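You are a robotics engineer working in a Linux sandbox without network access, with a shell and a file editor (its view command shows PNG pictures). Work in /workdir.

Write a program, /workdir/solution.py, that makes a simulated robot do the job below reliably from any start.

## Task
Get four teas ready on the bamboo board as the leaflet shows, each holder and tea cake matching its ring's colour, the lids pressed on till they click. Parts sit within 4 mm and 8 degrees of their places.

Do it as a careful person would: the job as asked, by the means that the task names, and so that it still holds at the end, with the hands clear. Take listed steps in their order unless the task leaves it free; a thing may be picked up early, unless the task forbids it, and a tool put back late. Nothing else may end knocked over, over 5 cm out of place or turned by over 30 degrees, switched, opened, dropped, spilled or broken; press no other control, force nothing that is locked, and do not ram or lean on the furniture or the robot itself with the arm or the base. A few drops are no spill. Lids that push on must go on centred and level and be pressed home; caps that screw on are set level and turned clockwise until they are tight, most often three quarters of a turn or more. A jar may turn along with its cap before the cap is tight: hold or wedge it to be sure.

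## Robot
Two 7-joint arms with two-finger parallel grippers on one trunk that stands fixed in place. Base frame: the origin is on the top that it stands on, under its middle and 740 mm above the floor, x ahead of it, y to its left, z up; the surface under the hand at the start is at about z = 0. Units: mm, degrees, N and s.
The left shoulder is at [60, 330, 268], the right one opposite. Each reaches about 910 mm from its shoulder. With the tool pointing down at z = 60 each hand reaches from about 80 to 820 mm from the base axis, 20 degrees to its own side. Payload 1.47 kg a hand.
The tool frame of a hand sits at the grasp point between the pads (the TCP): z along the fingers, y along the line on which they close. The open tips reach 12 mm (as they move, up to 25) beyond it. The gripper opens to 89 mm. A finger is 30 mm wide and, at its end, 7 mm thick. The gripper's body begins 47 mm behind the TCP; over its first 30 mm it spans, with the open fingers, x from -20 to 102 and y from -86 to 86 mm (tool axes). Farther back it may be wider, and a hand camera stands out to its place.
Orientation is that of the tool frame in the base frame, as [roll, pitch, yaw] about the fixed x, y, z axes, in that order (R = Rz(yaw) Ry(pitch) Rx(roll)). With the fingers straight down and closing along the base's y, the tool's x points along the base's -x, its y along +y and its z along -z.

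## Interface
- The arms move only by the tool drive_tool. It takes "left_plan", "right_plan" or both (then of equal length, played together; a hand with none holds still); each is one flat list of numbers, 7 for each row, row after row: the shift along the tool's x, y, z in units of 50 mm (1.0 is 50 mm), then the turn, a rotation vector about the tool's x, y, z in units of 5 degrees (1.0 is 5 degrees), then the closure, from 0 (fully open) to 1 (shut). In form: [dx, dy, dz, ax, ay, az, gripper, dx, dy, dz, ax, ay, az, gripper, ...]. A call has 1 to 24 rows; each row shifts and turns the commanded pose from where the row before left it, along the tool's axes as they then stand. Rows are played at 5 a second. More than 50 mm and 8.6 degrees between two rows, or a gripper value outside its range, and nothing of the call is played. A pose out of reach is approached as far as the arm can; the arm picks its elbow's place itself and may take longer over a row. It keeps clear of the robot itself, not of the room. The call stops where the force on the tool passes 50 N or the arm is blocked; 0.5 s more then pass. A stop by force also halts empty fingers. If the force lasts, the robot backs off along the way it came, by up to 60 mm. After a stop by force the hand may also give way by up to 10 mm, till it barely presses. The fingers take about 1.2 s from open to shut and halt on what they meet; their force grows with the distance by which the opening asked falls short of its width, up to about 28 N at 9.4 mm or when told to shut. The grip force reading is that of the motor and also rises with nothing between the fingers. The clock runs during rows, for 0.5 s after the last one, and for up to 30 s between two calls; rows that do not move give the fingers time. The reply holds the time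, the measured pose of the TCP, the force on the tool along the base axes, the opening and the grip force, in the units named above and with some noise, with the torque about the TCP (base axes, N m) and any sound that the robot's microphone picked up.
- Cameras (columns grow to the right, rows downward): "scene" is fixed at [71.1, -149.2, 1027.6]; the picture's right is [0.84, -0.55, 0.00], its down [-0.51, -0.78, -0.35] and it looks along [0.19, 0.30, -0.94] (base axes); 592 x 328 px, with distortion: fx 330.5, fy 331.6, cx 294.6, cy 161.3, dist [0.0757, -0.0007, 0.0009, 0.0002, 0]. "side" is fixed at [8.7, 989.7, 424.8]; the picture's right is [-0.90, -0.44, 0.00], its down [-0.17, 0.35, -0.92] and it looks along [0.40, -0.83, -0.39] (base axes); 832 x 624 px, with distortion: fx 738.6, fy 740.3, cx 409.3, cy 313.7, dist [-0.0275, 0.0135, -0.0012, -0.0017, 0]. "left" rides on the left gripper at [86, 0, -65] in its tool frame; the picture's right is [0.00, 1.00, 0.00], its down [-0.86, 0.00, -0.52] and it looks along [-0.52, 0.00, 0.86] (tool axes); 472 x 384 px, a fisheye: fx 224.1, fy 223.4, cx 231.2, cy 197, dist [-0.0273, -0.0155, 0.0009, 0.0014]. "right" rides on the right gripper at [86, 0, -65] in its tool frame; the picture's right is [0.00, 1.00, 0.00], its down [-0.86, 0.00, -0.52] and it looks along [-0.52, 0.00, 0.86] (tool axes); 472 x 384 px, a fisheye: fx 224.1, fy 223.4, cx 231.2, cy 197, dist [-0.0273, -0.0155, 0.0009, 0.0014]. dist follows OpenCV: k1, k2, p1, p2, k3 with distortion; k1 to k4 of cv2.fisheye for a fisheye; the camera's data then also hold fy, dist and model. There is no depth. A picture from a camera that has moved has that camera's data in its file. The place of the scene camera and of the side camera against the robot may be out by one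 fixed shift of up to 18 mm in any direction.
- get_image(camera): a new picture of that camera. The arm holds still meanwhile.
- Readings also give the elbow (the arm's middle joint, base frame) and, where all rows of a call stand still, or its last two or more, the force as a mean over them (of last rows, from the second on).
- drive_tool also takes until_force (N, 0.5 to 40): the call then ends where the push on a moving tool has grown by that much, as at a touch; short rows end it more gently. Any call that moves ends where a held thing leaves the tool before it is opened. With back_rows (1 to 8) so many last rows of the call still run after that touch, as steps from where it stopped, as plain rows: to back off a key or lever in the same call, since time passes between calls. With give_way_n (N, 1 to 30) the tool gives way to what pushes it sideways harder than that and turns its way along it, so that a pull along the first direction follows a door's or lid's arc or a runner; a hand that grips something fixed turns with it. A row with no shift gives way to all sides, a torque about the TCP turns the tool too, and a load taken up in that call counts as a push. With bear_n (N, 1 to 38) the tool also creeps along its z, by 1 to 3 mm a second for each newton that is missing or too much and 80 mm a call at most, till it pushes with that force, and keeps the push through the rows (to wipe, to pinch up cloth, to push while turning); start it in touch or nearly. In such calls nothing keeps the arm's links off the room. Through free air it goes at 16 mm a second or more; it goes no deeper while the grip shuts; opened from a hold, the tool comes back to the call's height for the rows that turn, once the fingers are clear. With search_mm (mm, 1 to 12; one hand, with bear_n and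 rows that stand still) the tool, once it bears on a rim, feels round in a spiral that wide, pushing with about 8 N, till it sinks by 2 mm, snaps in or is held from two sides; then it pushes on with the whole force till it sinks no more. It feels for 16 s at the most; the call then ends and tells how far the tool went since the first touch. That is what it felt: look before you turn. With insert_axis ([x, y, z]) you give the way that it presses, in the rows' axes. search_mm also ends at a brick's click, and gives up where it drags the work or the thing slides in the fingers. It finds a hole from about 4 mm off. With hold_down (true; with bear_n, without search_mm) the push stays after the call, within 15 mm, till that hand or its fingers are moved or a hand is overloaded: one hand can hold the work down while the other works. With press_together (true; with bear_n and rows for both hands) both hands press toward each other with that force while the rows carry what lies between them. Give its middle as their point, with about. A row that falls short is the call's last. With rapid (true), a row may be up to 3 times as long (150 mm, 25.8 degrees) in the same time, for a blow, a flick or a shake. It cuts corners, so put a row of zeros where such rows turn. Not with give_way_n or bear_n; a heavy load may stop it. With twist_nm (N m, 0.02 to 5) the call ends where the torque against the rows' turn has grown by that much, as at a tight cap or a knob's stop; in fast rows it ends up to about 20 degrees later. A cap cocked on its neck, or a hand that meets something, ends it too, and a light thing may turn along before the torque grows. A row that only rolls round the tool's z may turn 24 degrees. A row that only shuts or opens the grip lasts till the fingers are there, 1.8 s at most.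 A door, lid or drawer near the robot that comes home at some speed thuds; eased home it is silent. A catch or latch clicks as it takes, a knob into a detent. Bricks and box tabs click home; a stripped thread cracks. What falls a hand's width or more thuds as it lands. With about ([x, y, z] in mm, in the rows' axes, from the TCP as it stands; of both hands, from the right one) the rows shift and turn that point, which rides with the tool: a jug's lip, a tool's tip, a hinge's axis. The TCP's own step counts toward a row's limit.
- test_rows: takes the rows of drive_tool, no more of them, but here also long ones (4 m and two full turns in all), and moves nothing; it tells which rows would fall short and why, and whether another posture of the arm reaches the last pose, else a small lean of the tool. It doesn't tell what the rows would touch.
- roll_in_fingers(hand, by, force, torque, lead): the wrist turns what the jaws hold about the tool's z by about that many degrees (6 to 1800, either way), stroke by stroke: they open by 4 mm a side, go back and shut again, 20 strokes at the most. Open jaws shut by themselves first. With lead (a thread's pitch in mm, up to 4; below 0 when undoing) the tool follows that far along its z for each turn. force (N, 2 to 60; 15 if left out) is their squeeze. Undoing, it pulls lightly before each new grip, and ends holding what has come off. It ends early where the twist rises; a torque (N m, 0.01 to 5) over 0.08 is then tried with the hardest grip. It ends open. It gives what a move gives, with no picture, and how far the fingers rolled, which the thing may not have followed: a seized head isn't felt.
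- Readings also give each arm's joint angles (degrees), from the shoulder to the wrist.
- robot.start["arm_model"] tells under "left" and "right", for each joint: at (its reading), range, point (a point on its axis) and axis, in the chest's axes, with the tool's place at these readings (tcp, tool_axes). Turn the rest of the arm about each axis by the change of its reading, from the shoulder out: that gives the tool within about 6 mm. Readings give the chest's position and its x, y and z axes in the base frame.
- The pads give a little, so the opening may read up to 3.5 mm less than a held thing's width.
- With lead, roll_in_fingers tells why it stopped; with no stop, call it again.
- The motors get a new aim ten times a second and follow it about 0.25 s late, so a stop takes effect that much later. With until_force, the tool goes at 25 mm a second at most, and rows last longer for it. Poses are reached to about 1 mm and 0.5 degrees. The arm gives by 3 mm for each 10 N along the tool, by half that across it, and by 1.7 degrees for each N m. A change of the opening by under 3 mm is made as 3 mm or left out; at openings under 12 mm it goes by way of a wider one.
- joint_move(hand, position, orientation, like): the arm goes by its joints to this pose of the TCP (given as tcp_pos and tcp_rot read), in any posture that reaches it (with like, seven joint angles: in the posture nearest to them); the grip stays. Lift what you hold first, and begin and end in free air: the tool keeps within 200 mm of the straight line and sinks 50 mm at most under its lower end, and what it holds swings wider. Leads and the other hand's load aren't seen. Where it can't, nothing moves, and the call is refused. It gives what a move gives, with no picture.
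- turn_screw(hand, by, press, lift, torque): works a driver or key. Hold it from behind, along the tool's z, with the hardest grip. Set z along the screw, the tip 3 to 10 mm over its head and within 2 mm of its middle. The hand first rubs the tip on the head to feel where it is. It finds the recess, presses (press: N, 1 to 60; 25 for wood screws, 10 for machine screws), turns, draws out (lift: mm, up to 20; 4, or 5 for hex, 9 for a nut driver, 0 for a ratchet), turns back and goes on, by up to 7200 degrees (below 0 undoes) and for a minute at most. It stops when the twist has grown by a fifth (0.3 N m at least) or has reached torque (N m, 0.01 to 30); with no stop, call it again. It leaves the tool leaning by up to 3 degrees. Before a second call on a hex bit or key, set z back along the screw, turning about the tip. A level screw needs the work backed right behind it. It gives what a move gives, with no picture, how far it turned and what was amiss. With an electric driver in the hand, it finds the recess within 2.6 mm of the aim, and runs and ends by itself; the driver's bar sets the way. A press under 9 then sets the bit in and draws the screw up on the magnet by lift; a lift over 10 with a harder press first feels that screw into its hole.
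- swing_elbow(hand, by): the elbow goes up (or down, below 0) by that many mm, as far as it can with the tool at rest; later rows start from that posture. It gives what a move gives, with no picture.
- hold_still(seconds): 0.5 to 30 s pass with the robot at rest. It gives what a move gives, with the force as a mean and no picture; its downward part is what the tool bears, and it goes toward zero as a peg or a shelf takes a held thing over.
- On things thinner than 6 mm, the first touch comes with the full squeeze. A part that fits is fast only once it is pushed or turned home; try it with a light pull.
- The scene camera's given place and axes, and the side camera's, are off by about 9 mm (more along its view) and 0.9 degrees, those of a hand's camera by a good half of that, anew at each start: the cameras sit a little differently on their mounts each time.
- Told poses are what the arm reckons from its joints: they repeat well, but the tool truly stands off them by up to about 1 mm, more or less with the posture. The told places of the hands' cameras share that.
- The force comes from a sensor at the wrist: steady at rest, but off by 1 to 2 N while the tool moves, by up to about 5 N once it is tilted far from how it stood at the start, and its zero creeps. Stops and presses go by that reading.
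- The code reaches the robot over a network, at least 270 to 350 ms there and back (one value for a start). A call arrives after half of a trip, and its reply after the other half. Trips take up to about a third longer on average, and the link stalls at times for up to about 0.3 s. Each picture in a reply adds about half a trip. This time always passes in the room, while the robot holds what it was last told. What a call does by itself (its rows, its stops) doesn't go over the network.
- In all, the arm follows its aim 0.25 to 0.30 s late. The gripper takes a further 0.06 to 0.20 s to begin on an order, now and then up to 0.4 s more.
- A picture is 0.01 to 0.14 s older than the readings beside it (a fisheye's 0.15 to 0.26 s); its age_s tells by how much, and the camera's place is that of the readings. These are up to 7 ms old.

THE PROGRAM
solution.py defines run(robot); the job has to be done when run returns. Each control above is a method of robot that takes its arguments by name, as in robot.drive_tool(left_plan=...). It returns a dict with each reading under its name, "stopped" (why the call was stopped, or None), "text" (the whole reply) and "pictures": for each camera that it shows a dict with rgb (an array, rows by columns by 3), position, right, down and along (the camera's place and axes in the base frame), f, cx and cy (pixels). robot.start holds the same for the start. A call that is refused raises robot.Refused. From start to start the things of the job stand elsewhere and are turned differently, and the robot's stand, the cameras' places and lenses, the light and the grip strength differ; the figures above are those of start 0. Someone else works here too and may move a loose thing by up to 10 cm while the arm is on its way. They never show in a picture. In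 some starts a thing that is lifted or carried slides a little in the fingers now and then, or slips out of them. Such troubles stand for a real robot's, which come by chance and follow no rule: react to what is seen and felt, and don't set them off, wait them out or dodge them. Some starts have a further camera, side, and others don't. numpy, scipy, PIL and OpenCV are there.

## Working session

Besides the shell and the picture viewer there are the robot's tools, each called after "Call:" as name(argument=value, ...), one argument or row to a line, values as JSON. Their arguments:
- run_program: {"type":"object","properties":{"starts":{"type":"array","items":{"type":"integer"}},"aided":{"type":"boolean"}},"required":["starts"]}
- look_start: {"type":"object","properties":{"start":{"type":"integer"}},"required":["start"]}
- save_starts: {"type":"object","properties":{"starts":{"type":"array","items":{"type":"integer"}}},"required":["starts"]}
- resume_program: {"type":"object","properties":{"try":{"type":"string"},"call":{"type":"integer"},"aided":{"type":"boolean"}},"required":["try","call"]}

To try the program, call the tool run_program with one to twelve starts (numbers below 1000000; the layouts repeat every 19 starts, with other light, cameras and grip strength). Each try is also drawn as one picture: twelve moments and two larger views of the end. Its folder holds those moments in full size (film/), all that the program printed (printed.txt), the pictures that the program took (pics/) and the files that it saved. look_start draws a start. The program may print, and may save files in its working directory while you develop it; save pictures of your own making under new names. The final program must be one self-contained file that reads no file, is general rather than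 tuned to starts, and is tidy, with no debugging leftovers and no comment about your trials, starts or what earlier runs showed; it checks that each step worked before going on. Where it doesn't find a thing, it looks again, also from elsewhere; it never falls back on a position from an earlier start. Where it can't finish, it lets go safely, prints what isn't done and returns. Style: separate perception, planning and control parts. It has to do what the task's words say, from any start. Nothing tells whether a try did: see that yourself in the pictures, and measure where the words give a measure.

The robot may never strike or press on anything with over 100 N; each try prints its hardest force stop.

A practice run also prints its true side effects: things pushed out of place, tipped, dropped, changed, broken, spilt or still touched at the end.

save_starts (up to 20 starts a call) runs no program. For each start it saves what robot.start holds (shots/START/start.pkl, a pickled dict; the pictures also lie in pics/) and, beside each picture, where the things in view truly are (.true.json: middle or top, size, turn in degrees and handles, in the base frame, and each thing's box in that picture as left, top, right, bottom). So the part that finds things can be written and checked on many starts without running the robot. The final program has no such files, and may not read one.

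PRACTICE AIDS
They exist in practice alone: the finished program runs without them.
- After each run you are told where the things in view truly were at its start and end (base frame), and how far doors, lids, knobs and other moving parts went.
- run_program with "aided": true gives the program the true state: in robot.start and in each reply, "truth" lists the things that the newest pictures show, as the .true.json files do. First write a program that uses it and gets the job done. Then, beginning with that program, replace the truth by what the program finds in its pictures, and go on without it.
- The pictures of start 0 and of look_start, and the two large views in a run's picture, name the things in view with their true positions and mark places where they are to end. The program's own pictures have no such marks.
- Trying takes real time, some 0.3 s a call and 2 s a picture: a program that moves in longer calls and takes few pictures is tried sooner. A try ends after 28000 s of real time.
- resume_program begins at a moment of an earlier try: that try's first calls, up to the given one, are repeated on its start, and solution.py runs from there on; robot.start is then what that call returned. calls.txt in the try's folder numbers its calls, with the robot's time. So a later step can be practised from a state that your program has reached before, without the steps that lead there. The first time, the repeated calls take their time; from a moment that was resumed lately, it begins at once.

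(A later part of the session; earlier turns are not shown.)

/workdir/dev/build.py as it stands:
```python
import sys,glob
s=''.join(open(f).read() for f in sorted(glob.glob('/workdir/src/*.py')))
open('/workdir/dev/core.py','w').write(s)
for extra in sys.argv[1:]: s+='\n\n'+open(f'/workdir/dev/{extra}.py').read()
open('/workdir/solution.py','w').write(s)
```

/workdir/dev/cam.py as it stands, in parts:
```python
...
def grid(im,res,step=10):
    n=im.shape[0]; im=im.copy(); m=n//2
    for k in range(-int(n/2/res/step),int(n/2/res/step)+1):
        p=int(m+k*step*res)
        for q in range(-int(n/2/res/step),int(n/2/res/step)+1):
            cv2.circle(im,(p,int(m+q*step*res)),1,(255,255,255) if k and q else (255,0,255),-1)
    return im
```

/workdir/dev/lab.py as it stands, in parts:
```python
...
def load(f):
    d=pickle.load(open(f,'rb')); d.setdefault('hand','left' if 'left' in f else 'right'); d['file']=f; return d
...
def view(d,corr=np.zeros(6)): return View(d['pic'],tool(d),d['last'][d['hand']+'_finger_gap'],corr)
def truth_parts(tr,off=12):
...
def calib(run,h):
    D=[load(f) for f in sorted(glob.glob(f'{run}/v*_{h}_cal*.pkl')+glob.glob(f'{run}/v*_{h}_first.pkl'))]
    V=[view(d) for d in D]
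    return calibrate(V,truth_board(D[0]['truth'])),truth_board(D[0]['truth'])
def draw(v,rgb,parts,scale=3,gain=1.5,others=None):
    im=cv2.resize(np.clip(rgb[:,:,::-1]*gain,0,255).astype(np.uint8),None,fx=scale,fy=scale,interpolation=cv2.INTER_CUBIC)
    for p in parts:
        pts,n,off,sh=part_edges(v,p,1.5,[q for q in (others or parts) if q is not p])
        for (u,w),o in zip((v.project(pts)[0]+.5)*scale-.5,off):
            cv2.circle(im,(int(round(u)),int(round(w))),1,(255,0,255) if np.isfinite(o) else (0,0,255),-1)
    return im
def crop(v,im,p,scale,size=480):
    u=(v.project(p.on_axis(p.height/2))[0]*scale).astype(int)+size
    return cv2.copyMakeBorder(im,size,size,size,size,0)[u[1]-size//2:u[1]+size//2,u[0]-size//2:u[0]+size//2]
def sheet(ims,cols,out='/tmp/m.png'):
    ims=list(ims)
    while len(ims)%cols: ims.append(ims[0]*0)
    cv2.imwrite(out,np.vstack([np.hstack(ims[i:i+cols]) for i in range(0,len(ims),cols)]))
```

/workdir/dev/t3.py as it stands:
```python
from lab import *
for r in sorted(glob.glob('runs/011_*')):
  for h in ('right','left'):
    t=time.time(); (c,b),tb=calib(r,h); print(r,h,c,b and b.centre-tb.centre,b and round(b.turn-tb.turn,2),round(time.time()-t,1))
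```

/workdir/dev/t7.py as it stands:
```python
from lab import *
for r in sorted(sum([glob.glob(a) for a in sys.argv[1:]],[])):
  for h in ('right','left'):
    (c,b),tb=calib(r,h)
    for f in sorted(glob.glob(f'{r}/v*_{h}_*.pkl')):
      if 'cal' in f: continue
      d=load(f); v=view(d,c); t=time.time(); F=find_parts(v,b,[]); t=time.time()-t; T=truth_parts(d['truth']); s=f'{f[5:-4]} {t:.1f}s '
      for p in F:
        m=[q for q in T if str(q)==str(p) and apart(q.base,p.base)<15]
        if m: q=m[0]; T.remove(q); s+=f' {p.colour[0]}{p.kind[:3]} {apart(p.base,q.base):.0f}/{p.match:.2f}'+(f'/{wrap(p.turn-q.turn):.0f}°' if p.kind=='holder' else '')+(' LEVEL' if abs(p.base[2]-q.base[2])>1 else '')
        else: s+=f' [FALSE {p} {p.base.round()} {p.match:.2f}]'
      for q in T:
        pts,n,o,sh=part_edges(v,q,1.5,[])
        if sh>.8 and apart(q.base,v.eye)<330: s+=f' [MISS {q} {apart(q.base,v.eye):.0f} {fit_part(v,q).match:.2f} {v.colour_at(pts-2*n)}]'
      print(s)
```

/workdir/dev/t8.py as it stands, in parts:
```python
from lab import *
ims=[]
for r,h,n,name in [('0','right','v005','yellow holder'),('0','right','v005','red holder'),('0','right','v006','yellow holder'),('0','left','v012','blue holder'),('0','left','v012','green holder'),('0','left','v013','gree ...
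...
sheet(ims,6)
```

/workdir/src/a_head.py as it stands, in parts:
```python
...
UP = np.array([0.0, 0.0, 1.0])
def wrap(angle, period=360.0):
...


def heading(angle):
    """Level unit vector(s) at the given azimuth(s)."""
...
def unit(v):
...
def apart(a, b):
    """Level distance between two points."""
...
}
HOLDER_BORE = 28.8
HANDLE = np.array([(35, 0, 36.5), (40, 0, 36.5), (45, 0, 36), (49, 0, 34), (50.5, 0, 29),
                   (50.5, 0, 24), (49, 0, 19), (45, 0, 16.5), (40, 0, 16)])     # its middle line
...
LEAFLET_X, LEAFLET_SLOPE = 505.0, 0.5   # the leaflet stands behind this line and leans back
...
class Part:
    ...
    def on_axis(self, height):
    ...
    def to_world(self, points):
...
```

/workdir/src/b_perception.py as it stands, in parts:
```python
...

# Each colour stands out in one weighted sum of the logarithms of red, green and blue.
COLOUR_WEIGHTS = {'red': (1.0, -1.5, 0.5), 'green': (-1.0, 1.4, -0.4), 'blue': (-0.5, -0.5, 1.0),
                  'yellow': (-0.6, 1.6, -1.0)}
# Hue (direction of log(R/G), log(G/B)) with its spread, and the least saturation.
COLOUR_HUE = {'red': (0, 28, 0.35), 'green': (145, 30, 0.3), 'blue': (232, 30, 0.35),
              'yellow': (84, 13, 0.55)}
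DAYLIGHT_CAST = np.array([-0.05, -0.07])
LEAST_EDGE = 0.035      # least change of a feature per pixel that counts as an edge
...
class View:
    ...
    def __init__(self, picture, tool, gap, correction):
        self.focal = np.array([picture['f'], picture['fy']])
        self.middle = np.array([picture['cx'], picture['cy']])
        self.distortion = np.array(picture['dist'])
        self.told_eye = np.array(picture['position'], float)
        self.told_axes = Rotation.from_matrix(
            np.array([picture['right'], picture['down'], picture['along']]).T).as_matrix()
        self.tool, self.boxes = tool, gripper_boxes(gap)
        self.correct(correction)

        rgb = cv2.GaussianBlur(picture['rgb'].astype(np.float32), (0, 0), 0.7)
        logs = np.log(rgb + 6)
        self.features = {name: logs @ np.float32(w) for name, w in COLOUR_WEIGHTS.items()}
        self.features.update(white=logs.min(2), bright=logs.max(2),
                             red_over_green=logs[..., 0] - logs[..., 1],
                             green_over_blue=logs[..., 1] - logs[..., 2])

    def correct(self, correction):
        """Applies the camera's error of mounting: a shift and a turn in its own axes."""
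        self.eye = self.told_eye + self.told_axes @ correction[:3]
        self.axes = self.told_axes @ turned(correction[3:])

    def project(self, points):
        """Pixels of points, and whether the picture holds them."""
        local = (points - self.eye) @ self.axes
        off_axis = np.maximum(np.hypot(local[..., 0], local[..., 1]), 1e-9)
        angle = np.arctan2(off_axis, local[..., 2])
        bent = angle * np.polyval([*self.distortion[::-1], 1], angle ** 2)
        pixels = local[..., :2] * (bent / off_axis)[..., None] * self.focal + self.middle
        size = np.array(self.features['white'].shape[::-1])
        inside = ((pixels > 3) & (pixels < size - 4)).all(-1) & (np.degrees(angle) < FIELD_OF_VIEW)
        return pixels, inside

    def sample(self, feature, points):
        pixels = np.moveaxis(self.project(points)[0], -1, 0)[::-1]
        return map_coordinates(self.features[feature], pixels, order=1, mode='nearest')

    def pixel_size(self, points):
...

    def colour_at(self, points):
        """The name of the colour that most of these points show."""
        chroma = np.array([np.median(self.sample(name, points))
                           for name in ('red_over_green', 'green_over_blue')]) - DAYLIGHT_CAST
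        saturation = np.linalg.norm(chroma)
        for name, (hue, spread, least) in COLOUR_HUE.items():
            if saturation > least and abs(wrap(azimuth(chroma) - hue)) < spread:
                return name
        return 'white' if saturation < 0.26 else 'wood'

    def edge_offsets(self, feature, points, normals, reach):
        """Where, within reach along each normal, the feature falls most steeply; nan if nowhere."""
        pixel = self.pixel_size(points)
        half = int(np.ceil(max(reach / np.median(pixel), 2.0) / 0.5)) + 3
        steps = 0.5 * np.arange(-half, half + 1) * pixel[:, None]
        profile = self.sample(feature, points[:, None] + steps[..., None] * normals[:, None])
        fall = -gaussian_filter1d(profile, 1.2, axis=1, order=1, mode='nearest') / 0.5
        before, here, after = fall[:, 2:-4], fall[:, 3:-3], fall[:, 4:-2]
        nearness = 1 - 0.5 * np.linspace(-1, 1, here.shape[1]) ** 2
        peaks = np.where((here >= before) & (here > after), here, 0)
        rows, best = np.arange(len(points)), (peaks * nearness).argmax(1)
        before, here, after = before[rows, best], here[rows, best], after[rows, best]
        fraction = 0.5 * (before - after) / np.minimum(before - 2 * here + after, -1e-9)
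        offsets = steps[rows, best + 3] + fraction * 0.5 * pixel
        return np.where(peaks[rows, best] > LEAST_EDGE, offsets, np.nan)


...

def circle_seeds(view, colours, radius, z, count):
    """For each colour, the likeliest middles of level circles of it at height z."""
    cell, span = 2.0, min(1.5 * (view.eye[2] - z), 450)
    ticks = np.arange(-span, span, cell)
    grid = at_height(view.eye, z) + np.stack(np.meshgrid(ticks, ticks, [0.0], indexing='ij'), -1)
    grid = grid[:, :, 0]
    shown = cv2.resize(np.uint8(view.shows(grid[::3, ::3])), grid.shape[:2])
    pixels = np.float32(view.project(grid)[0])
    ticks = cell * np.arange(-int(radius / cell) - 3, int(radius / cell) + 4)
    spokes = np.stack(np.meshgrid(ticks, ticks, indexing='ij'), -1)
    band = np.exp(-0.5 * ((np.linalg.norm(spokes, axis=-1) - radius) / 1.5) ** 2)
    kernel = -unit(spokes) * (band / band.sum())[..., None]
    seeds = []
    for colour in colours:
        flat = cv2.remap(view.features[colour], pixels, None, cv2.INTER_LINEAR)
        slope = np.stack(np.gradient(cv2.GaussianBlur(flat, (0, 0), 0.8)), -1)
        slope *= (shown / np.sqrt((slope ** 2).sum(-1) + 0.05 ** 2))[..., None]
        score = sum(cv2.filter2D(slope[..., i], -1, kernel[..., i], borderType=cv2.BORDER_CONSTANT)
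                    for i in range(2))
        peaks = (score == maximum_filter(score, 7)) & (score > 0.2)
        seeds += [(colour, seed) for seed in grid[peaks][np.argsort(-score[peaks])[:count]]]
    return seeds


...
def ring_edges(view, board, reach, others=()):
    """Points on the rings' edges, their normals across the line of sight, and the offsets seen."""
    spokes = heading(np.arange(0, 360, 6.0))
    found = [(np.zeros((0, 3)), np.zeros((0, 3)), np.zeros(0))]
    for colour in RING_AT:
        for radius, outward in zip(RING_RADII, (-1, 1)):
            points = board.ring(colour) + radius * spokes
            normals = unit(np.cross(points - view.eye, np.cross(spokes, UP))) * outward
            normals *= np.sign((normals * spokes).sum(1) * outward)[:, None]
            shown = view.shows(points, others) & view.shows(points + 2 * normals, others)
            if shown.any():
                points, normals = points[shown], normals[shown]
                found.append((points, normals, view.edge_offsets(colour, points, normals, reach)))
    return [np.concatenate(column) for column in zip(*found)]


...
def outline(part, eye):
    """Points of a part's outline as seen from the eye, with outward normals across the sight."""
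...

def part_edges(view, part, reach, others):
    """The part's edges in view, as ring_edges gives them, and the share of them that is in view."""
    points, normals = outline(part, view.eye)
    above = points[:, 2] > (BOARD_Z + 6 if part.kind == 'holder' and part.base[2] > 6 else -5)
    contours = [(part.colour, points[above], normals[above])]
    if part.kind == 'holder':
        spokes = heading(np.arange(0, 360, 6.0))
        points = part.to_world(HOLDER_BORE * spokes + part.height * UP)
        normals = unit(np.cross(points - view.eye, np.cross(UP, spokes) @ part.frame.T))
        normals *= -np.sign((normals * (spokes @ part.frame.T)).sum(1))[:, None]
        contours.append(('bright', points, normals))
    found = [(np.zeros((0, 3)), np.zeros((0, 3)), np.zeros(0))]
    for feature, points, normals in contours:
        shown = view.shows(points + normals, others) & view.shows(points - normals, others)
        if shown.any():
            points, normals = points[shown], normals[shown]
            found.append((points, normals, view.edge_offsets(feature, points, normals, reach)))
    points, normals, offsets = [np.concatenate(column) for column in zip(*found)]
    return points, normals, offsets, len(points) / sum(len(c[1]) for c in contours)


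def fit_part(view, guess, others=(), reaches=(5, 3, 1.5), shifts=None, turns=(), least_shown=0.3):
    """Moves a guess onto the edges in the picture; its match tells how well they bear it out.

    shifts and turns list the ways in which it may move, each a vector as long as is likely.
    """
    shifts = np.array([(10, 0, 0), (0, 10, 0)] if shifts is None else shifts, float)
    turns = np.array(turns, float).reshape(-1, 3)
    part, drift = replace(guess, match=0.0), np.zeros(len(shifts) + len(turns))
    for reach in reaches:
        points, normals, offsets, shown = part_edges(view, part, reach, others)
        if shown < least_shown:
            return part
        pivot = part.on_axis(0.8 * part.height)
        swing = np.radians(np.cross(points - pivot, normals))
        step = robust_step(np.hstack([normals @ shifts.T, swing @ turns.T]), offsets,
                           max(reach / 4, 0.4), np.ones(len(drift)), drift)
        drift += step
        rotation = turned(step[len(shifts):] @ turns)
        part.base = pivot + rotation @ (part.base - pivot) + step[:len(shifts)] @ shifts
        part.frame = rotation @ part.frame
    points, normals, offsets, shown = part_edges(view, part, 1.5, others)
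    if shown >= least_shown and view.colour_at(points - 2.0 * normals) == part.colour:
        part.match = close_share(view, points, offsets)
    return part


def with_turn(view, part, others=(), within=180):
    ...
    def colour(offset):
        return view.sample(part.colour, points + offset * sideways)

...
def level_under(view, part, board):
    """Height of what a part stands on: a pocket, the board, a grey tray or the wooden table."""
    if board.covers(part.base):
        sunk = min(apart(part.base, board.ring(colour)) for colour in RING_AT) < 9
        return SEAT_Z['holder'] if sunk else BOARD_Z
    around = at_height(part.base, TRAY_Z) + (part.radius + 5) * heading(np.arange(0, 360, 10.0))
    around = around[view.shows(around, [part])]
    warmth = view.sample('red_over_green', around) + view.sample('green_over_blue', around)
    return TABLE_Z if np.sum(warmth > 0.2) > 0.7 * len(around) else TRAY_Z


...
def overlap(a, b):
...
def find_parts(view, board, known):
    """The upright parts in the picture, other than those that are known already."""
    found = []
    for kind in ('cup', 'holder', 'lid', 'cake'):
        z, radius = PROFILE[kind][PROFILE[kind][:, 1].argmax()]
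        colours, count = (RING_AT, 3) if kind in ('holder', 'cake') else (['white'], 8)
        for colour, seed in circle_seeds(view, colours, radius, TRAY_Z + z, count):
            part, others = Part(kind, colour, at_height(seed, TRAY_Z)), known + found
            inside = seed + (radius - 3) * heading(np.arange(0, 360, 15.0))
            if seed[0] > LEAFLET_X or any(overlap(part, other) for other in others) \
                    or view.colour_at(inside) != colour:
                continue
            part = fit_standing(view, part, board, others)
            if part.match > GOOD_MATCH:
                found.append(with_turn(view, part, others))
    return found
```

View /tmp/m.png

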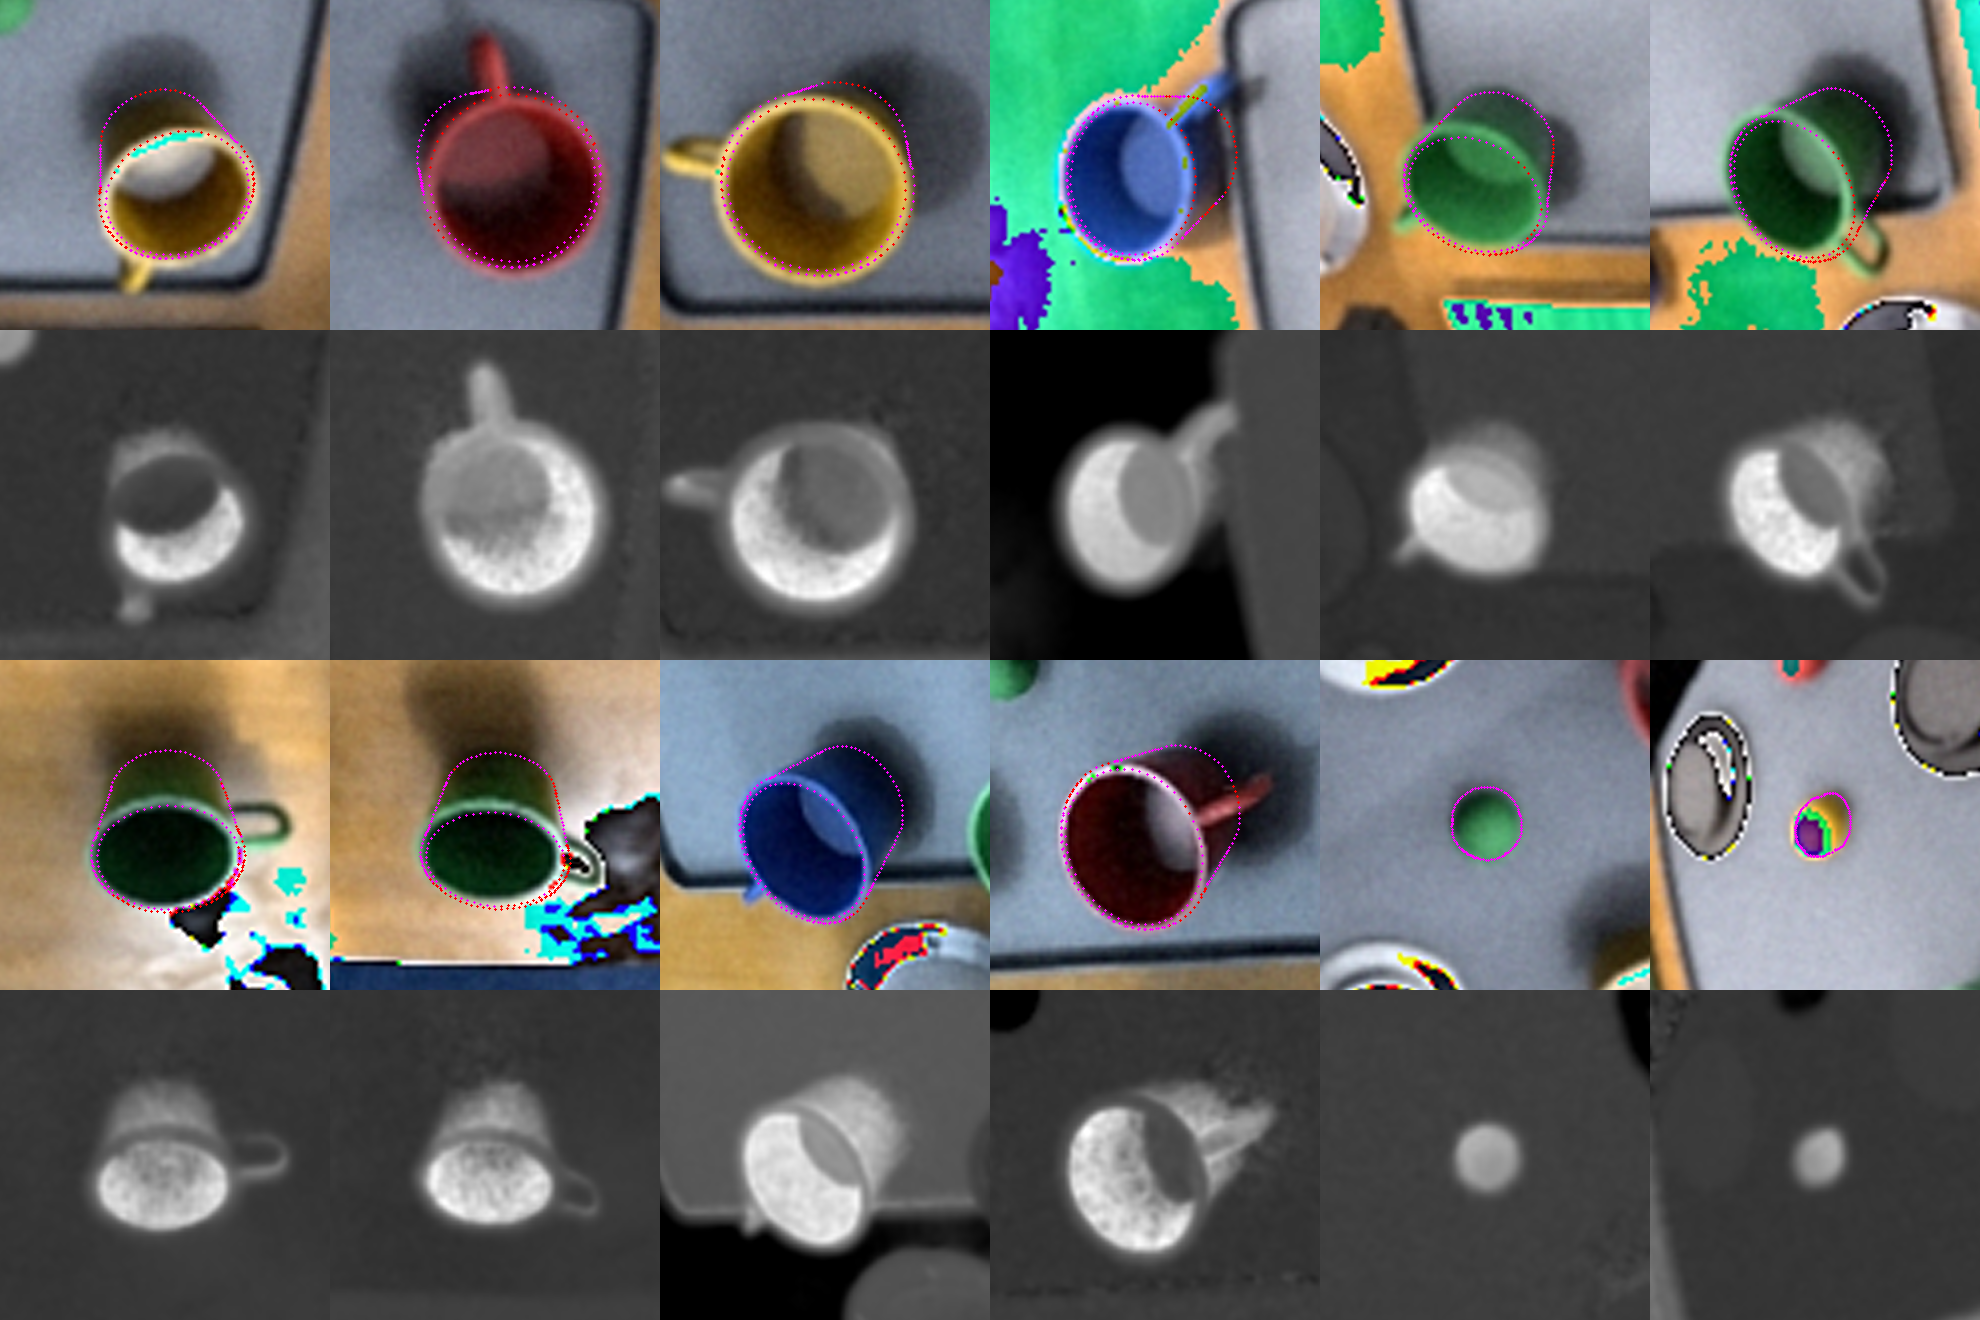

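```bash
cd /workdir && sed -i 's/rgb\[:,:,::-1\]\*gain/rgb[:,:,::-1]*float(gain)/' dev/lab.py && python3 - <<'EOF'
s=open('src/b_perception.py').read()
a=s.index("        rgb = cv2.GaussianBlur"); b=s.index("    def correct(")
s=s[:a]+'''        rgb = cv2.GaussianBlur(picture['rgb'].astype(np.float32), (0, 0), 0.6)
        chroma = -np.diff(np.log(cv2.GaussianBlur(rgb, (0, 0), 0.6) + 6)) - np.float32(DAYLIGHT_CAST)
        rgb /= cv2.GaussianBlur(rgb.mean(2), (0, 0), 10)[..., None] + 10
        self.features = {name: rgb @ np.float32(w) for name, w in COLOUR_WEIGHTS.items()}
        self.features.update(white=rgb.min(2), bright=rgb.max(2),
                             red_over_green=chroma[..., 0], green_over_blue=chroma[..., 1])

'''+s[b:]
a=s.index("    def colour_at("); b=s.index("    def edge_offsets(")
s=s[:a]+'''    def share_of(self, colour, points):
        """Share of the points that show the colour."""
        x, y = (self.sample(name, points) for name in ('red_over_green', 'green_over_blue'))
        if colour == 'white':
            return float(np.mean(np.hypot(x, y) < WHITE_SATURATION))
        hue, spread, least = COLOUR_HUE[colour]
        off_hue = wrap(np.degrees(np.arctan2(y, x)) - hue)
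        return float(np.mean((np.hypot(x, y) > least) & (np.abs(off_hue) < spread)))

'''+s[b:]
s=s.replace("DAYLIGHT_CAST =","WHITE_SATURATION = 0.27\nDAYLIGHT_CAST =")
s=s.replace("one weighted sum of the logarithms of red, green and blue","one weighted sum of red, green and blue")
s=s.replace("""{'red': (1.0, -1.5, 0.5), 'green': (-1.0, 1.4, -0.4), 'blue': (-0.5, -0.5, 1.0),
                  'yellow': (-0.6, 1.6, -1.0)}""","""{'red': (0.9, -1.6, 0.7), 'green': (-1.0, 1.6, -0.6), 'blue': (-0.3, -0.7, 1.0),
                  'yellow': (-0.7, 1.8, -1.1)}""")
s=s.replace("view.colour_at(points - 2.0 * normals) == part.colour","view.share_of(part.colour, points - 4 * normals) > 0.3")
s=s.replace("view.colour_at(inside) != colour","view.share_of(colour, inside) < 0.25").replace("(radius - 3) * heading(np.arange(0, 360, 15.0))","(radius - 5) * heading(np.arange(0, 360, 15.0))")
s=s.replace("np.sum(warmth > 0.2)","np.sum(warmth > 0.35)")
open('src/b_perception.py','w').write(s)
EOF
sed -i 's/{v.colour_at(pts-2\*n)}/{v.share_of(q.colour,pts-4*n):.2f}/; s/else: s+=f. \[FALSE/elif p.kind!="lid" or p.match<.9: s+=f'"'"' [FALSE/' dev/t7.py; python3 dev/build.py collect; python3 dev/t3.py; python3 dev/t7.py 'runs/011_*'; python3 dev/t8.py
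```

```text
runs/011_start0 right [ 0.3  -1.29 -5.17 -0.44  0.28 -0.7 ] [-1.51  0.27  0.  ] -0.16 1.1
runs/011_start0 left [ 4.13 -1.6  -1.35  0.24 -0.17  0.29] [-1.18  1.59  0.  ] -0.4 0.9
runs/011_start12 right [ 3.58  0.56 12.63 -0.48  1.03  0.46] [-0.45  0.29  0.  ] 0.07 1.1
runs/011_start12 left [ 4.75 -2.84 -9.24 -0.31 -0.28  0.12] [-1.18 -0.34  0.  ] -0.12 0.9
runs/011_start5 right [ 0.91  1.72  5.49  0.07 -0.21 -0.18] [ 0.06 -0.84  0.  ] 0.09 1.1
runs/011_start5 left [-3.86 -0.44  6.85 -0.02  0.17  0.43] [0.69 0.74 0.  ] 0.01 0.9
runs/011_start9 right [ 1.72 -0.07  4.19  0.47 -0.4   0.2 ] [-1.41  0.07  0.  ] -0.41 1.1
runs/011_start9 left [ 0.02 -2.12 11.53 -0.17 -0.11  0.17] [-0.69  1.23  0.  ] -0.27 0.9
011_start0/v000_right_first 1.5s  wcup 2/0.98 ghol 4/0.79/-1° yhol 1/0.68/3° wlid 2/1.00 wlid 3/1.00 gcak 2/0.93 bcak 3/0.97
011_start0/v005_right_tray 1.6s  wcup 3/0.93 wcup 4/0.80 rhol 2/0.73/-1° wlid 2/1.00 gcak 1/0.62 bcak 2/0.58 [MISS yellow holder 209 0.00 0.17]
011_start0/v006_right_near 1.5s  yhol 3/0.67/4° rhol 2/0.74/-4° wlid 3/1.00 gcak 3/0.89 bcak 3/0.80
011_start0/v007_right_outer 1.5s  rhol 5/0.77/0° gcak 3/0.79 [FALSE yellow cake [209. -83.   4.] 0.61]
011_start0/v012_left_tray 1.3s  wcup 2/0.95 ghol 3/0.67/1° wlid 4/1.00 wlid 3/1.00 ycak 3/0.69 rcak 3/0.86 [MISS blue holder 195 0.66 0.46] [MISS white cup 233 0.73 1.00]
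011_start0/v013_left_near 1.9s  ghol 3/0.79/-1° yhol 2/0.75/0° rhol 2/0.74/-2° wlid 2/1.00 wlid 4/1.00 wlid 2/1.00 [FALSE white lid [18. -1.  0.] 0.62] gcak 4/0.85 ycak 2/0.62 rcak 4/0.68 bcak 0/1.00
011_start0/v014_left_outer 1.3s  ghol 3/0.83/1° bhol 1/0.59/2° LEVEL wlid 3/0.99 wlid 2/1.00 ycak 2/1.00 rcak 3/0.95
011_start12/v000_right_first 0.9s  wcup 1/0.94 ghol 2/0.93/-1° wlid 1/1.00 wlid 2/1.00 ycak 2/0.87 rcak 2/0.91
011_start12/v005_right_tray 1.1s  wcup 0/0.91 wcup 1/0.90 yhol 2/0.86/3° rhol 0/0.94/-2° wlid 1/1.00 gcak 0/0.83 bcak 0/0.81
011_start12/v006_right_near 1.0s  ghol 3/0.82/0° yhol 1/0.91/2° rhol 0/0.84/-3° wlid 1/1.00 gcak 1/1.00 bcak 1/0.89
011_start12/v007_right_outer 1.2s  yhol 3/0.78/2° rhol 1/0.97/0° wlid 2/1.00 gcak 1/0.91 [FALSE yellow cake [ 224. -114.    0.] 0.71] bcak 2/1.00
011_start12/v012_left_tray 1.1s  wcup 1/0.83 ghol 2/0.90/134° bhol 2/0.77/2° wlid 1/1.00 wlid 3/0.99 ycak 2/0.74 rcak 2/0.81 [MISS white cup 219 0.74 1.00]
011_start12/v013_left_near 1.1s  ghol 2/0.77/-1° yhol 2/0.79/0° bhol 3/0.79/5° wlid 3/1.00 wlid 1/1.00 wlid 1/1.00 gcak 2/0.80 ycak 1/0.69 rcak 1/0.76
011_start12/v014_left_outer 1.0s  bhol 1/0.81/2° wlid 1/1.00 wlid 1/1.00 [FALSE white lid [-23. 757.   0.] 0.75] [FALSE green cake [62. 87.  4.] 0.59] ycak 1/1.00 rcak 1/0.87
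011_start5/v000_right_first 0.9s  wcup 1/0.98 ghol 2/0.90/-1° wlid 1/1.00 wlid 1/1.00 ycak 1/0.73 rcak 1/0.85
011_start5/v005_right_tray 0.9s  wcup 0/1.00 wcup 1/0.90 yhol 1/0.88/3° rhol 1/0.88/-2° wlid 0/1.00 gcak 1/0.82 bcak 1/0.79
011_start5/v006_right_near 1.5s  yhol 1/0.86/2° rhol 1/0.93/-3° wlid 1/1.00 wlid 3/1.00 gcak 1/1.00 bcak 2/0.82
011_start5/v007_right_outer 1.3s  yhol 1/0.83/3° rhol 1/0.94/-1° wlid 1/1.00 gcak 0/0.96 bcak 1/0.81
011_start5/v012_left_tray 1.3s  wcup 1/0.94 bhol 1/0.78/1° wlid 1/1.00 wlid 2/0.99 ycak 2/0.81 rcak 1/1.00 [MISS white cup 229 0.76 1.00]
011_start5/v013_left_near 1.4s  yhol 1/0.76/0° bhol 3/0.75/3° wlid 1/1.00 wlid 1/1.00 wlid 2/1.00 gcak 2/0.88 ycak 2/0.82 rcak 1/0.86 [MISS green holder 273 0.74 0.30]
011_start5/v014_left_outer 1.4s  bhol 1/0.93/1° wlid 2/1.00 wlid 1/1.00 [FALSE white lid [-19. 756.   0.] 0.65] [FALSE green cake [ 27. 140.   4.] 0.60] [FALSE green cake [ 27. 192.   0.] 0.56] ycak 1/0.91 rcak 1/1.00
011_start9/v000_right_first 1.2s  wcup 1/0.97 ghol 2/0.87/-1° wlid 2/1.00 wlid 2/1.00 ycak 0/0.87 rcak 1/1.00
011_start9/v005_right_tray 0.9s  wcup 1/0.98 wcup 1/0.89 yhol 2/0.86/3° rhol 2/0.92/-2° wlid 2/1.00 gcak 1/0.90 bcak 2/0.87
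011_start9/v006_right_near 1.1s  yhol 1/0.89/3° rhol 2/0.92/-3° wlid 2/1.00 wlid 4/1.00 gcak 1/1.00 [FALSE green cake [154. 251.   4.] 0.56] bcak 2/0.95
011_start9/v007_right_outer 0.9s  yhol 1/0.76/3° rhol 1/0.96/0° wlid 3/1.00 gcak 1/0.89 bcak 2/0.79
011_start9/v012_left_tray 0.9s  wcup 2/0.86 ghol 1/0.86/-1° bhol 2/0.79/2° wlid 3/1.00 wlid 2/1.00 ycak 3/0.79 rcak 3/0.94 [MISS white cup 214 0.78 1.00]
011_start9/v013_left_near 0.9s  ghol 2/0.86/-1° yhol 0/0.78/1° bhol 4/0.88/1° wlid 2/1.00 wlid 2/1.00 wlid 3/1.00 gcak 2/1.00 ycak 3/0.97 rcak 3/0.98
011_start9/v014_left_outer 0.9s  ghol 0/0.85/0° bhol 1/0.88/0° wlid 3/1.00 wlid 2/1.00 [FALSE white lid [-16. 745.   0.] 0.82] ycak 2/0.95 rcak 2/1.00
```

View /tmp/m.png

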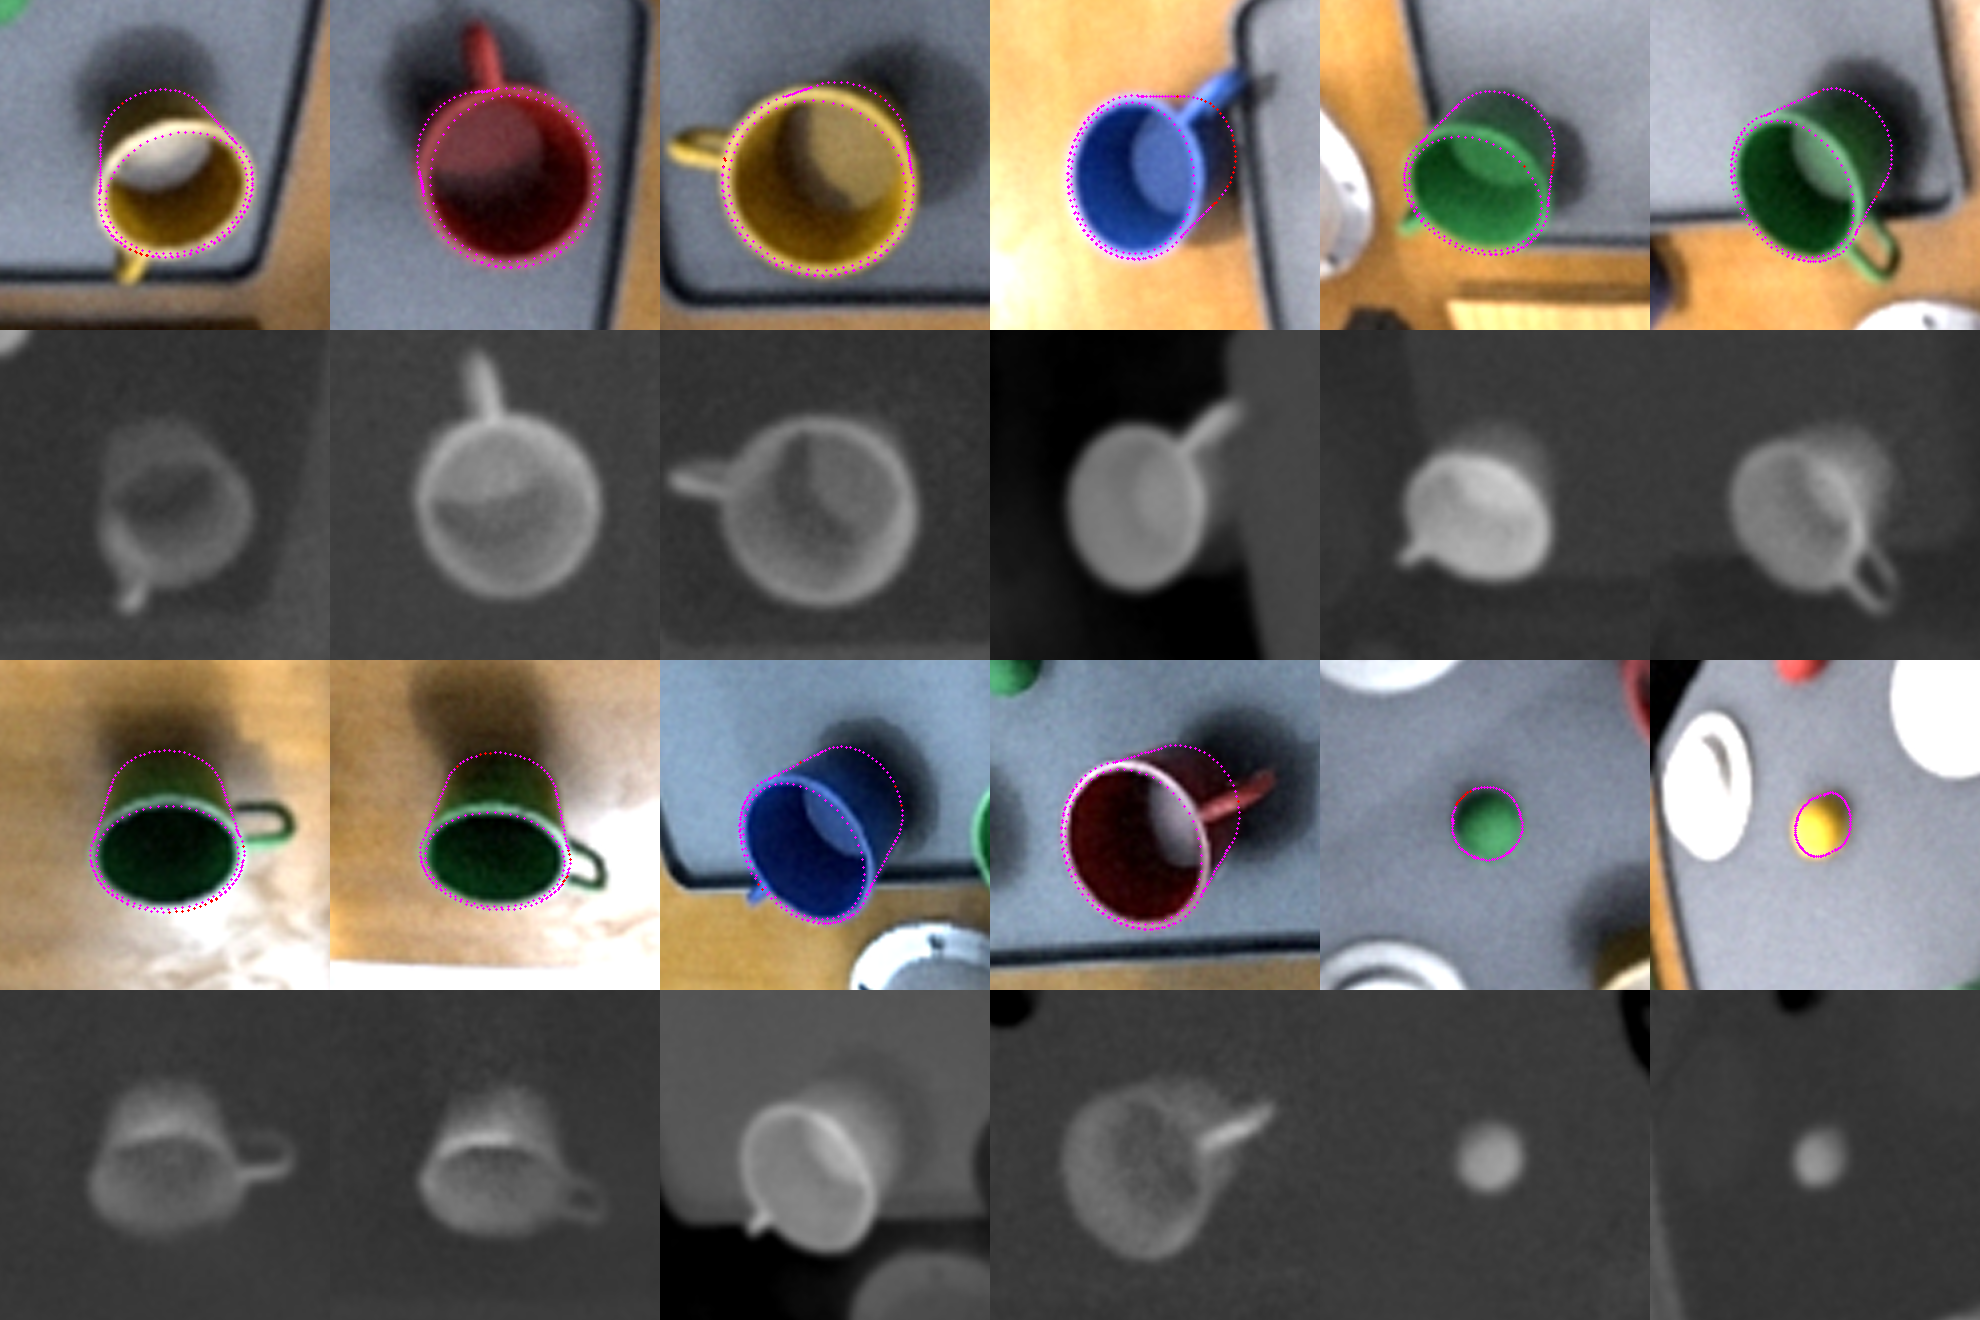

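```bash
cd /workdir && python3 - <<'EOF'
s=open('src/a_head.py').read()
s=s.replace("HOLDER_BORE = 28.8\n","RIM = {'holder': (41.5, 28.8, 31.2), 'cup': (73.2, 31.6, 34.2)}     # height, inner and outer radius\n")
open('src/a_head.py','w').write(s)
s=open('src/b_perception.py').read()
a=s.index("        chroma = -np.diff"); b=s.index("    def correct(")
s=s[:a]+'''        logs = np.log(cv2.GaussianBlur(rgb, (0, 0), 0.5) + 6)
        rgb /= cv2.GaussianBlur(rgb.mean(2), (0, 0), 10)[..., None] + 10
        self.chroma = -np.diff(logs) - np.float32(DAYLIGHT_CAST)
        self.features = {'white': rgb.min(2), 'bright': rgb.max(2)}
        for colour, weights in COLOUR_WEIGHTS.items():
            self.features[colour] = rgb @ np.float32(weights)
            self.features[f'matt {colour}'] = logs @ np.float32(weights)

'''+s[b:]
s=s.replace('''    def sample(self, feature, points):
        pixels = np.moveaxis(self.project(points)[0], -1, 0)[::-1]
        return map_coordinates(self.features[feature], pixels, order=1, mode='nearest')
''','''    def sample(self, image, points):
        pixels = np.moveaxis(self.project(points)[0], -1, 0)[::-1]
        return map_coordinates(image, pixels, order=1, mode='nearest')
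''').replace("x, y = (self.sample(name, points) for name in ('red_over_green', 'green_over_blue'))","x, y = (self.sample(self.chroma[..., i], points) for i in range(2))")
s=s.replace("profile = self.sample(feature, points[:, None] + steps[..., None] * normals[:, None])","across = points[:, None] + steps[..., None] * normals[:, None]\n        profile = self.sample(self.features[feature], across)")
s=s.replace("view.sample(part.colour, points + offset * sideways)","view.sample(view.features[part.colour], points + offset * sideways)")
s=s.replace("view.sample('red_over_green', around) + view.sample('green_over_blue', around)","view.sample(view.chroma.sum(2), around)")
s=s.replace("size = np.array(self.features['white'].shape[::-1])","size = np.array(self.chroma.shape[1::-1])")
s=s.replace("def circle_seeds(view, colours, radius, z, count):","def circle_seeds(view, colours, radius, z, count, matt=False):")
s=s.replace("flat = cv2.remap(view.features[colour], pixels","flat = cv2.remap(view.features['matt ' * matt + colour], pixels")
s=s.replace("(score == maximum_filter(score, 7)) & (score > 0.2)","(score == maximum_filter(score, 7)) & (score > 0.2) & (grid[..., 0] < LEAFLET_X)")
s=s.replace("TRAY_Z + z, count):","TRAY_Z + z, count, kind == 'cake'):").replace("""            if seed[0] > LEAFLET_X or any(overlap(part, other) for other in others) \\
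                    or view.share_of(colour, inside) < 0.25:""","""            if view.share_of(colour, inside) < 0.2 or any(overlap(part, p) for p in others):""")
a=s.index("def part_edges("); b=s.index("    found = [(np.zeros((0, 3)), np.zeros((0, 3)), np.zeros(0))]\n    for feature, points")
s=s[:a]+'''def contours(part, eye):
    """Lines across which a feature falls, as (feature, points, normals).

    Of a holder only the rim counts, since its glossy wall mirrors what lies round it.
    """
    def rim(radius, outward):
        spokes = heading(np.arange(0, 360, 5.0))
        points = part.to_world(radius * spokes + RIM[part.kind][0] * UP)
        normals = unit(np.cross(points - eye, np.cross(UP, spokes) @ part.frame.T))
        return points, normals * outward * np.sign((normals @ part.frame * spokes).sum(1))[:, None]

    if part.kind == 'holder':
        lines = [(part.colour, *rim(RIM['holder'][2], 1))]
    else:
        lines = [('matt ' * (part.kind == 'cake') + part.colour, *outline(part, eye))]
    if part.kind in RIM:
        lines.append(('bright', *rim(RIM[part.kind][1], -1)))
    return lines


def part_edges(view, part, reach, others):
    """The part's edges in view, as ring_edges gives them, and the share of them that is in view."""
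    lines = contours(part, view.eye)
'''+s[b:]
s=s.replace("for feature, points, normals in contours:","for feature, points, normals in lines:").replace("sum(len(c[1]) for c in contours)","sum(len(line[1]) for line in lines)")
s=s.replace("""    points, normals, offsets, shown = part_edges(view, part, 1.5, others)
    if shown >= least_shown and view.share_of(part.colour, points - 4 * normals) > 0.3:""","""    points, _, offsets, shown = part_edges(view, part, 1.5, others)
    inside = points + 5 * unit(part.on_axis(0.6 * part.height) - points)
    if shown >= least_shown and view.share_of(part.colour, inside) > 0.25:""")
open('src/b_perception.py','w').write(s)
EOF
python3 dev/build.py collect; python3 dev/t7.py 'runs/011_*'
```

```text
011_start0/v000_right_first 1.6s  wcup 2/0.80 ghol 4/0.67/-3° yhol 1/0.78/2° wlid 2/1.00 wlid 3/1.00 gcak 2/1.00 bcak 2/0.99
011_start0/v005_right_tray 1.3s  wcup 3/0.80 wcup 4/0.65 rhol 2/0.74/-2° wlid 2/1.00 gcak 1/0.61 bcak 2/0.70 [MISS yellow holder 209 0.53 0.12]
011_start0/v006_right_near 1.0s  yhol 1/0.73/6° rhol 2/0.73/-5° wlid 3/1.00 gcak 3/1.00 bcak 3/1.00
011_start0/v007_right_outer 1.2s  rhol 5/0.58/1° [FALSE yellow cake [223. -96.   4.] 0.68] [FALSE yellow cake [236. -92.   4.] 0.76]
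011_start0/v012_left_tray 1.0s  wcup 2/0.78 ghol 3/0.64/2° bhol 3/0.62/0° LEVEL wlid 4/1.00 wlid 3/1.00 ycak 3/0.75 rcak 2/1.00 [MISS white cup 233 0.73 0.92]
011_start0/v013_left_near 1.5s  ghol 3/0.78/-2° bhol 3/0.62/2° LEVEL wlid 2/1.00 wlid 4/1.00 wlid 2/1.00 [FALSE white lid [18. -1.  0.] 0.62] gcak 4/0.88 ycak 2/0.58 rcak 5/0.98 [FALSE red cake [ 203. -251.    4.] 0.57] bcak 1/1.00 [MISS yellow holder 255 0.48 0.64]
011_start0/v014_left_outer 1.1s  ghol 2/0.66/1° bhol 2/0.58/3° LEVEL wlid 3/0.99 wlid 2/1.00 ycak 2/1.00 rcak 2/1.00
011_start12/v000_right_first 1.2s  wcup 1/0.79 ghol 3/0.84/-1° wlid 1/1.00 wlid 2/1.00 ycak 2/0.60 rcak 4/1.00
011_start12/v005_right_tray 1.3s  wcup 0/0.85 wcup 1/0.79 yhol 2/0.75/3° rhol 0/0.99/-3° wlid 1/1.00 gcak 0/0.75 bcak 0/0.80
011_start12/v006_right_near 1.3s  ghol 4/0.74/0° yhol 1/0.95/3° rhol 0/0.83/-3° wlid 1/1.00 gcak 1/1.00 bcak 1/1.00
011_start12/v007_right_outer 1.2s  yhol 4/0.60/2° rhol 1/0.85/0° wlid 2/1.00 gcak 1/0.80 bcak 2/1.00
011_start12/v012_left_tray 1.1s  wcup 1/0.74 ghol 2/0.73/133° bhol 1/0.76/4° wlid 1/1.00 wlid 3/0.99 ycak 2/0.76 rcak 2/0.84 [MISS white cup 219 0.76 0.93]
011_start12/v013_left_near 1.4s  ghol 1/0.58/-4° yhol 2/0.58/0° bhol 0/0.67/6° wlid 3/1.00 wlid 1/1.00 wlid 1/1.00 gcak 2/1.00 ycak 1/0.56 rcak 1/0.96
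011_start12/v014_left_outer 1.2s  ghol 1/0.75/141° bhol 1/0.66/2° wlid 1/1.00 wlid 1/1.00 [FALSE white lid [-23. 757.   0.] 0.75] ycak 2/0.96 rcak 1/1.00
011_start5/v000_right_first 1.3s  wcup 1/0.87 ghol 2/0.82/-1° wlid 1/1.00 wlid 1/1.00 ycak 1/0.72 rcak 3/1.00
011_start5/v005_right_tray 1.1s  wcup 0/0.87 wcup 1/0.79 yhol 1/0.83/3° rhol 1/0.99/-2° wlid 0/1.00 gcak 1/0.74 bcak 1/0.85
011_start5/v006_right_near 1.3s  ghol 1/0.78/-2° yhol 1/0.97/2° rhol 0/0.84/-3° wlid 1/1.00 wlid 3/1.00 gcak 1/1.00 bcak 1/1.00
011_start5/v007_right_outer 1.2s  yhol 1/0.66/3° rhol 0/0.86/0° wlid 1/1.00 gcak 1/0.75 bcak 0/1.00
011_start5/v012_left_tray 0.9s  wcup 1/0.82 ghol 2/0.82/-2° bhol 1/0.92/2° wlid 1/1.00 wlid 2/0.99 ycak 2/0.79 rcak 1/1.00 [MISS white cup 229 0.80 0.93]
011_start5/v013_left_near 1.1s  ghol 3/0.69/-4° yhol 1/0.58/0° bhol 2/0.65/4° wlid 1/1.00 wlid 1/1.00 wlid 2/1.00 ycak 2/0.56 rcak 2/1.00
011_start5/v014_left_outer 0.9s  ghol 2/0.71/0° bhol 1/0.92/1° wlid 2/1.00 wlid 1/1.00 [FALSE white lid [-19. 756.   0.] 0.65] ycak 2/0.67 rcak 0/1.00
011_start9/v000_right_first 1.0s  wcup 1/0.82 ghol 1/0.73/-1° wlid 2/1.00 wlid 2/1.00 ycak 1/0.69 rcak 3/1.00
011_start9/v005_right_tray 1.0s  wcup 1/0.86 wcup 1/0.80 yhol 2/0.77/3° rhol 1/0.97/-3° wlid 2/1.00 gcak 1/0.75 bcak 2/0.82
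011_start9/v006_right_near 1.1s  yhol 1/0.99/4° rhol 2/0.85/-3° wlid 2/1.00 wlid 4/1.00 gcak 1/1.00 bcak 1/1.00
011_start9/v007_right_outer 0.9s  yhol 2/0.80/4° rhol 1/0.85/0° wlid 3/1.00 gcak 2/0.81 bcak 2/1.00
011_start9/v012_left_tray 0.9s  wcup 2/0.80 ghol 1/0.99/-1° bhol 2/0.85/4° wlid 3/1.00 wlid 2/1.00 ycak 3/0.77 rcak 3/1.00 [MISS white cup 214 0.84 0.92]
011_start9/v013_left_near 0.9s  ghol 1/1.00/-2° yhol 1/0.62/1° bhol 2/0.91/1° wlid 2/1.00 wlid 2/1.00 wlid 3/1.00 gcak 0/1.00 ycak 3/0.68 rcak 3/1.00
011_start9/v014_left_outer 0.8s  ghol 2/0.97/0° bhol 2/0.85/1° wlid 3/1.00 wlid 2/1.00 [FALSE white lid [-16. 745.   0.] 0.82] ycak 1/0.85 rcak 2/1.00 [FALSE blue cake [149. 386.   4.] 0.58]
```

```bash
cd /workdir && cat > /tmp/t.py <<'EOF'
import sys; sys.path.insert(0,'/workdir/dev')
from lab import *
ims=[]
for r in ('0','5','9','12'):
    r='runs/011_start'+r; (c,b),tb=calib(r,'left'); d=load(glob.glob(f'{r}/v012*')[0]); v=view(d,c)
    p=[q for q in truth_parts(d['truth']) if str(q)=='white cup' and 0<q.base[1]<400][0]
    S=circle_seeds(v,['white'],34.3,76.7,30); print([(i,round(apart(s,p.base))) for i,(c_,s) in enumerate(S) if apart(s,p.base)<30],len(S))
    q=fit_part(v,p); ims.append(crop(v,draw(v,d['pic']['rgb'],[q],4,1.2),q,4,330))
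    p=[q for q in truth_parts(d['truth']) if str(q)=='yellow cake'][0]
    q=fit_part(v,p); ims.append(crop(v,draw(v,d['pic']['rgb'],[q],8,1.8),q,8,330)); o=part_edges(v,q,1.5,[])[2]; print(np.nanpercentile(o,[10,50,90]),np.isnan(o).mean())
sheet(ims,4)
EOF
python3 /tmp/t.py
```

```text
[(17, 16), (21, 22)] 30
[-2.33 -0.52  0.03] 0.0
[(8, 20)] 30
[-2.27 -0.6   0.07] 0.0
[] 30
[-2.24 -0.51  0.06] 0.0
[(20, 22)] 30
[-2.4  -0.74  0.09] 0.0
```

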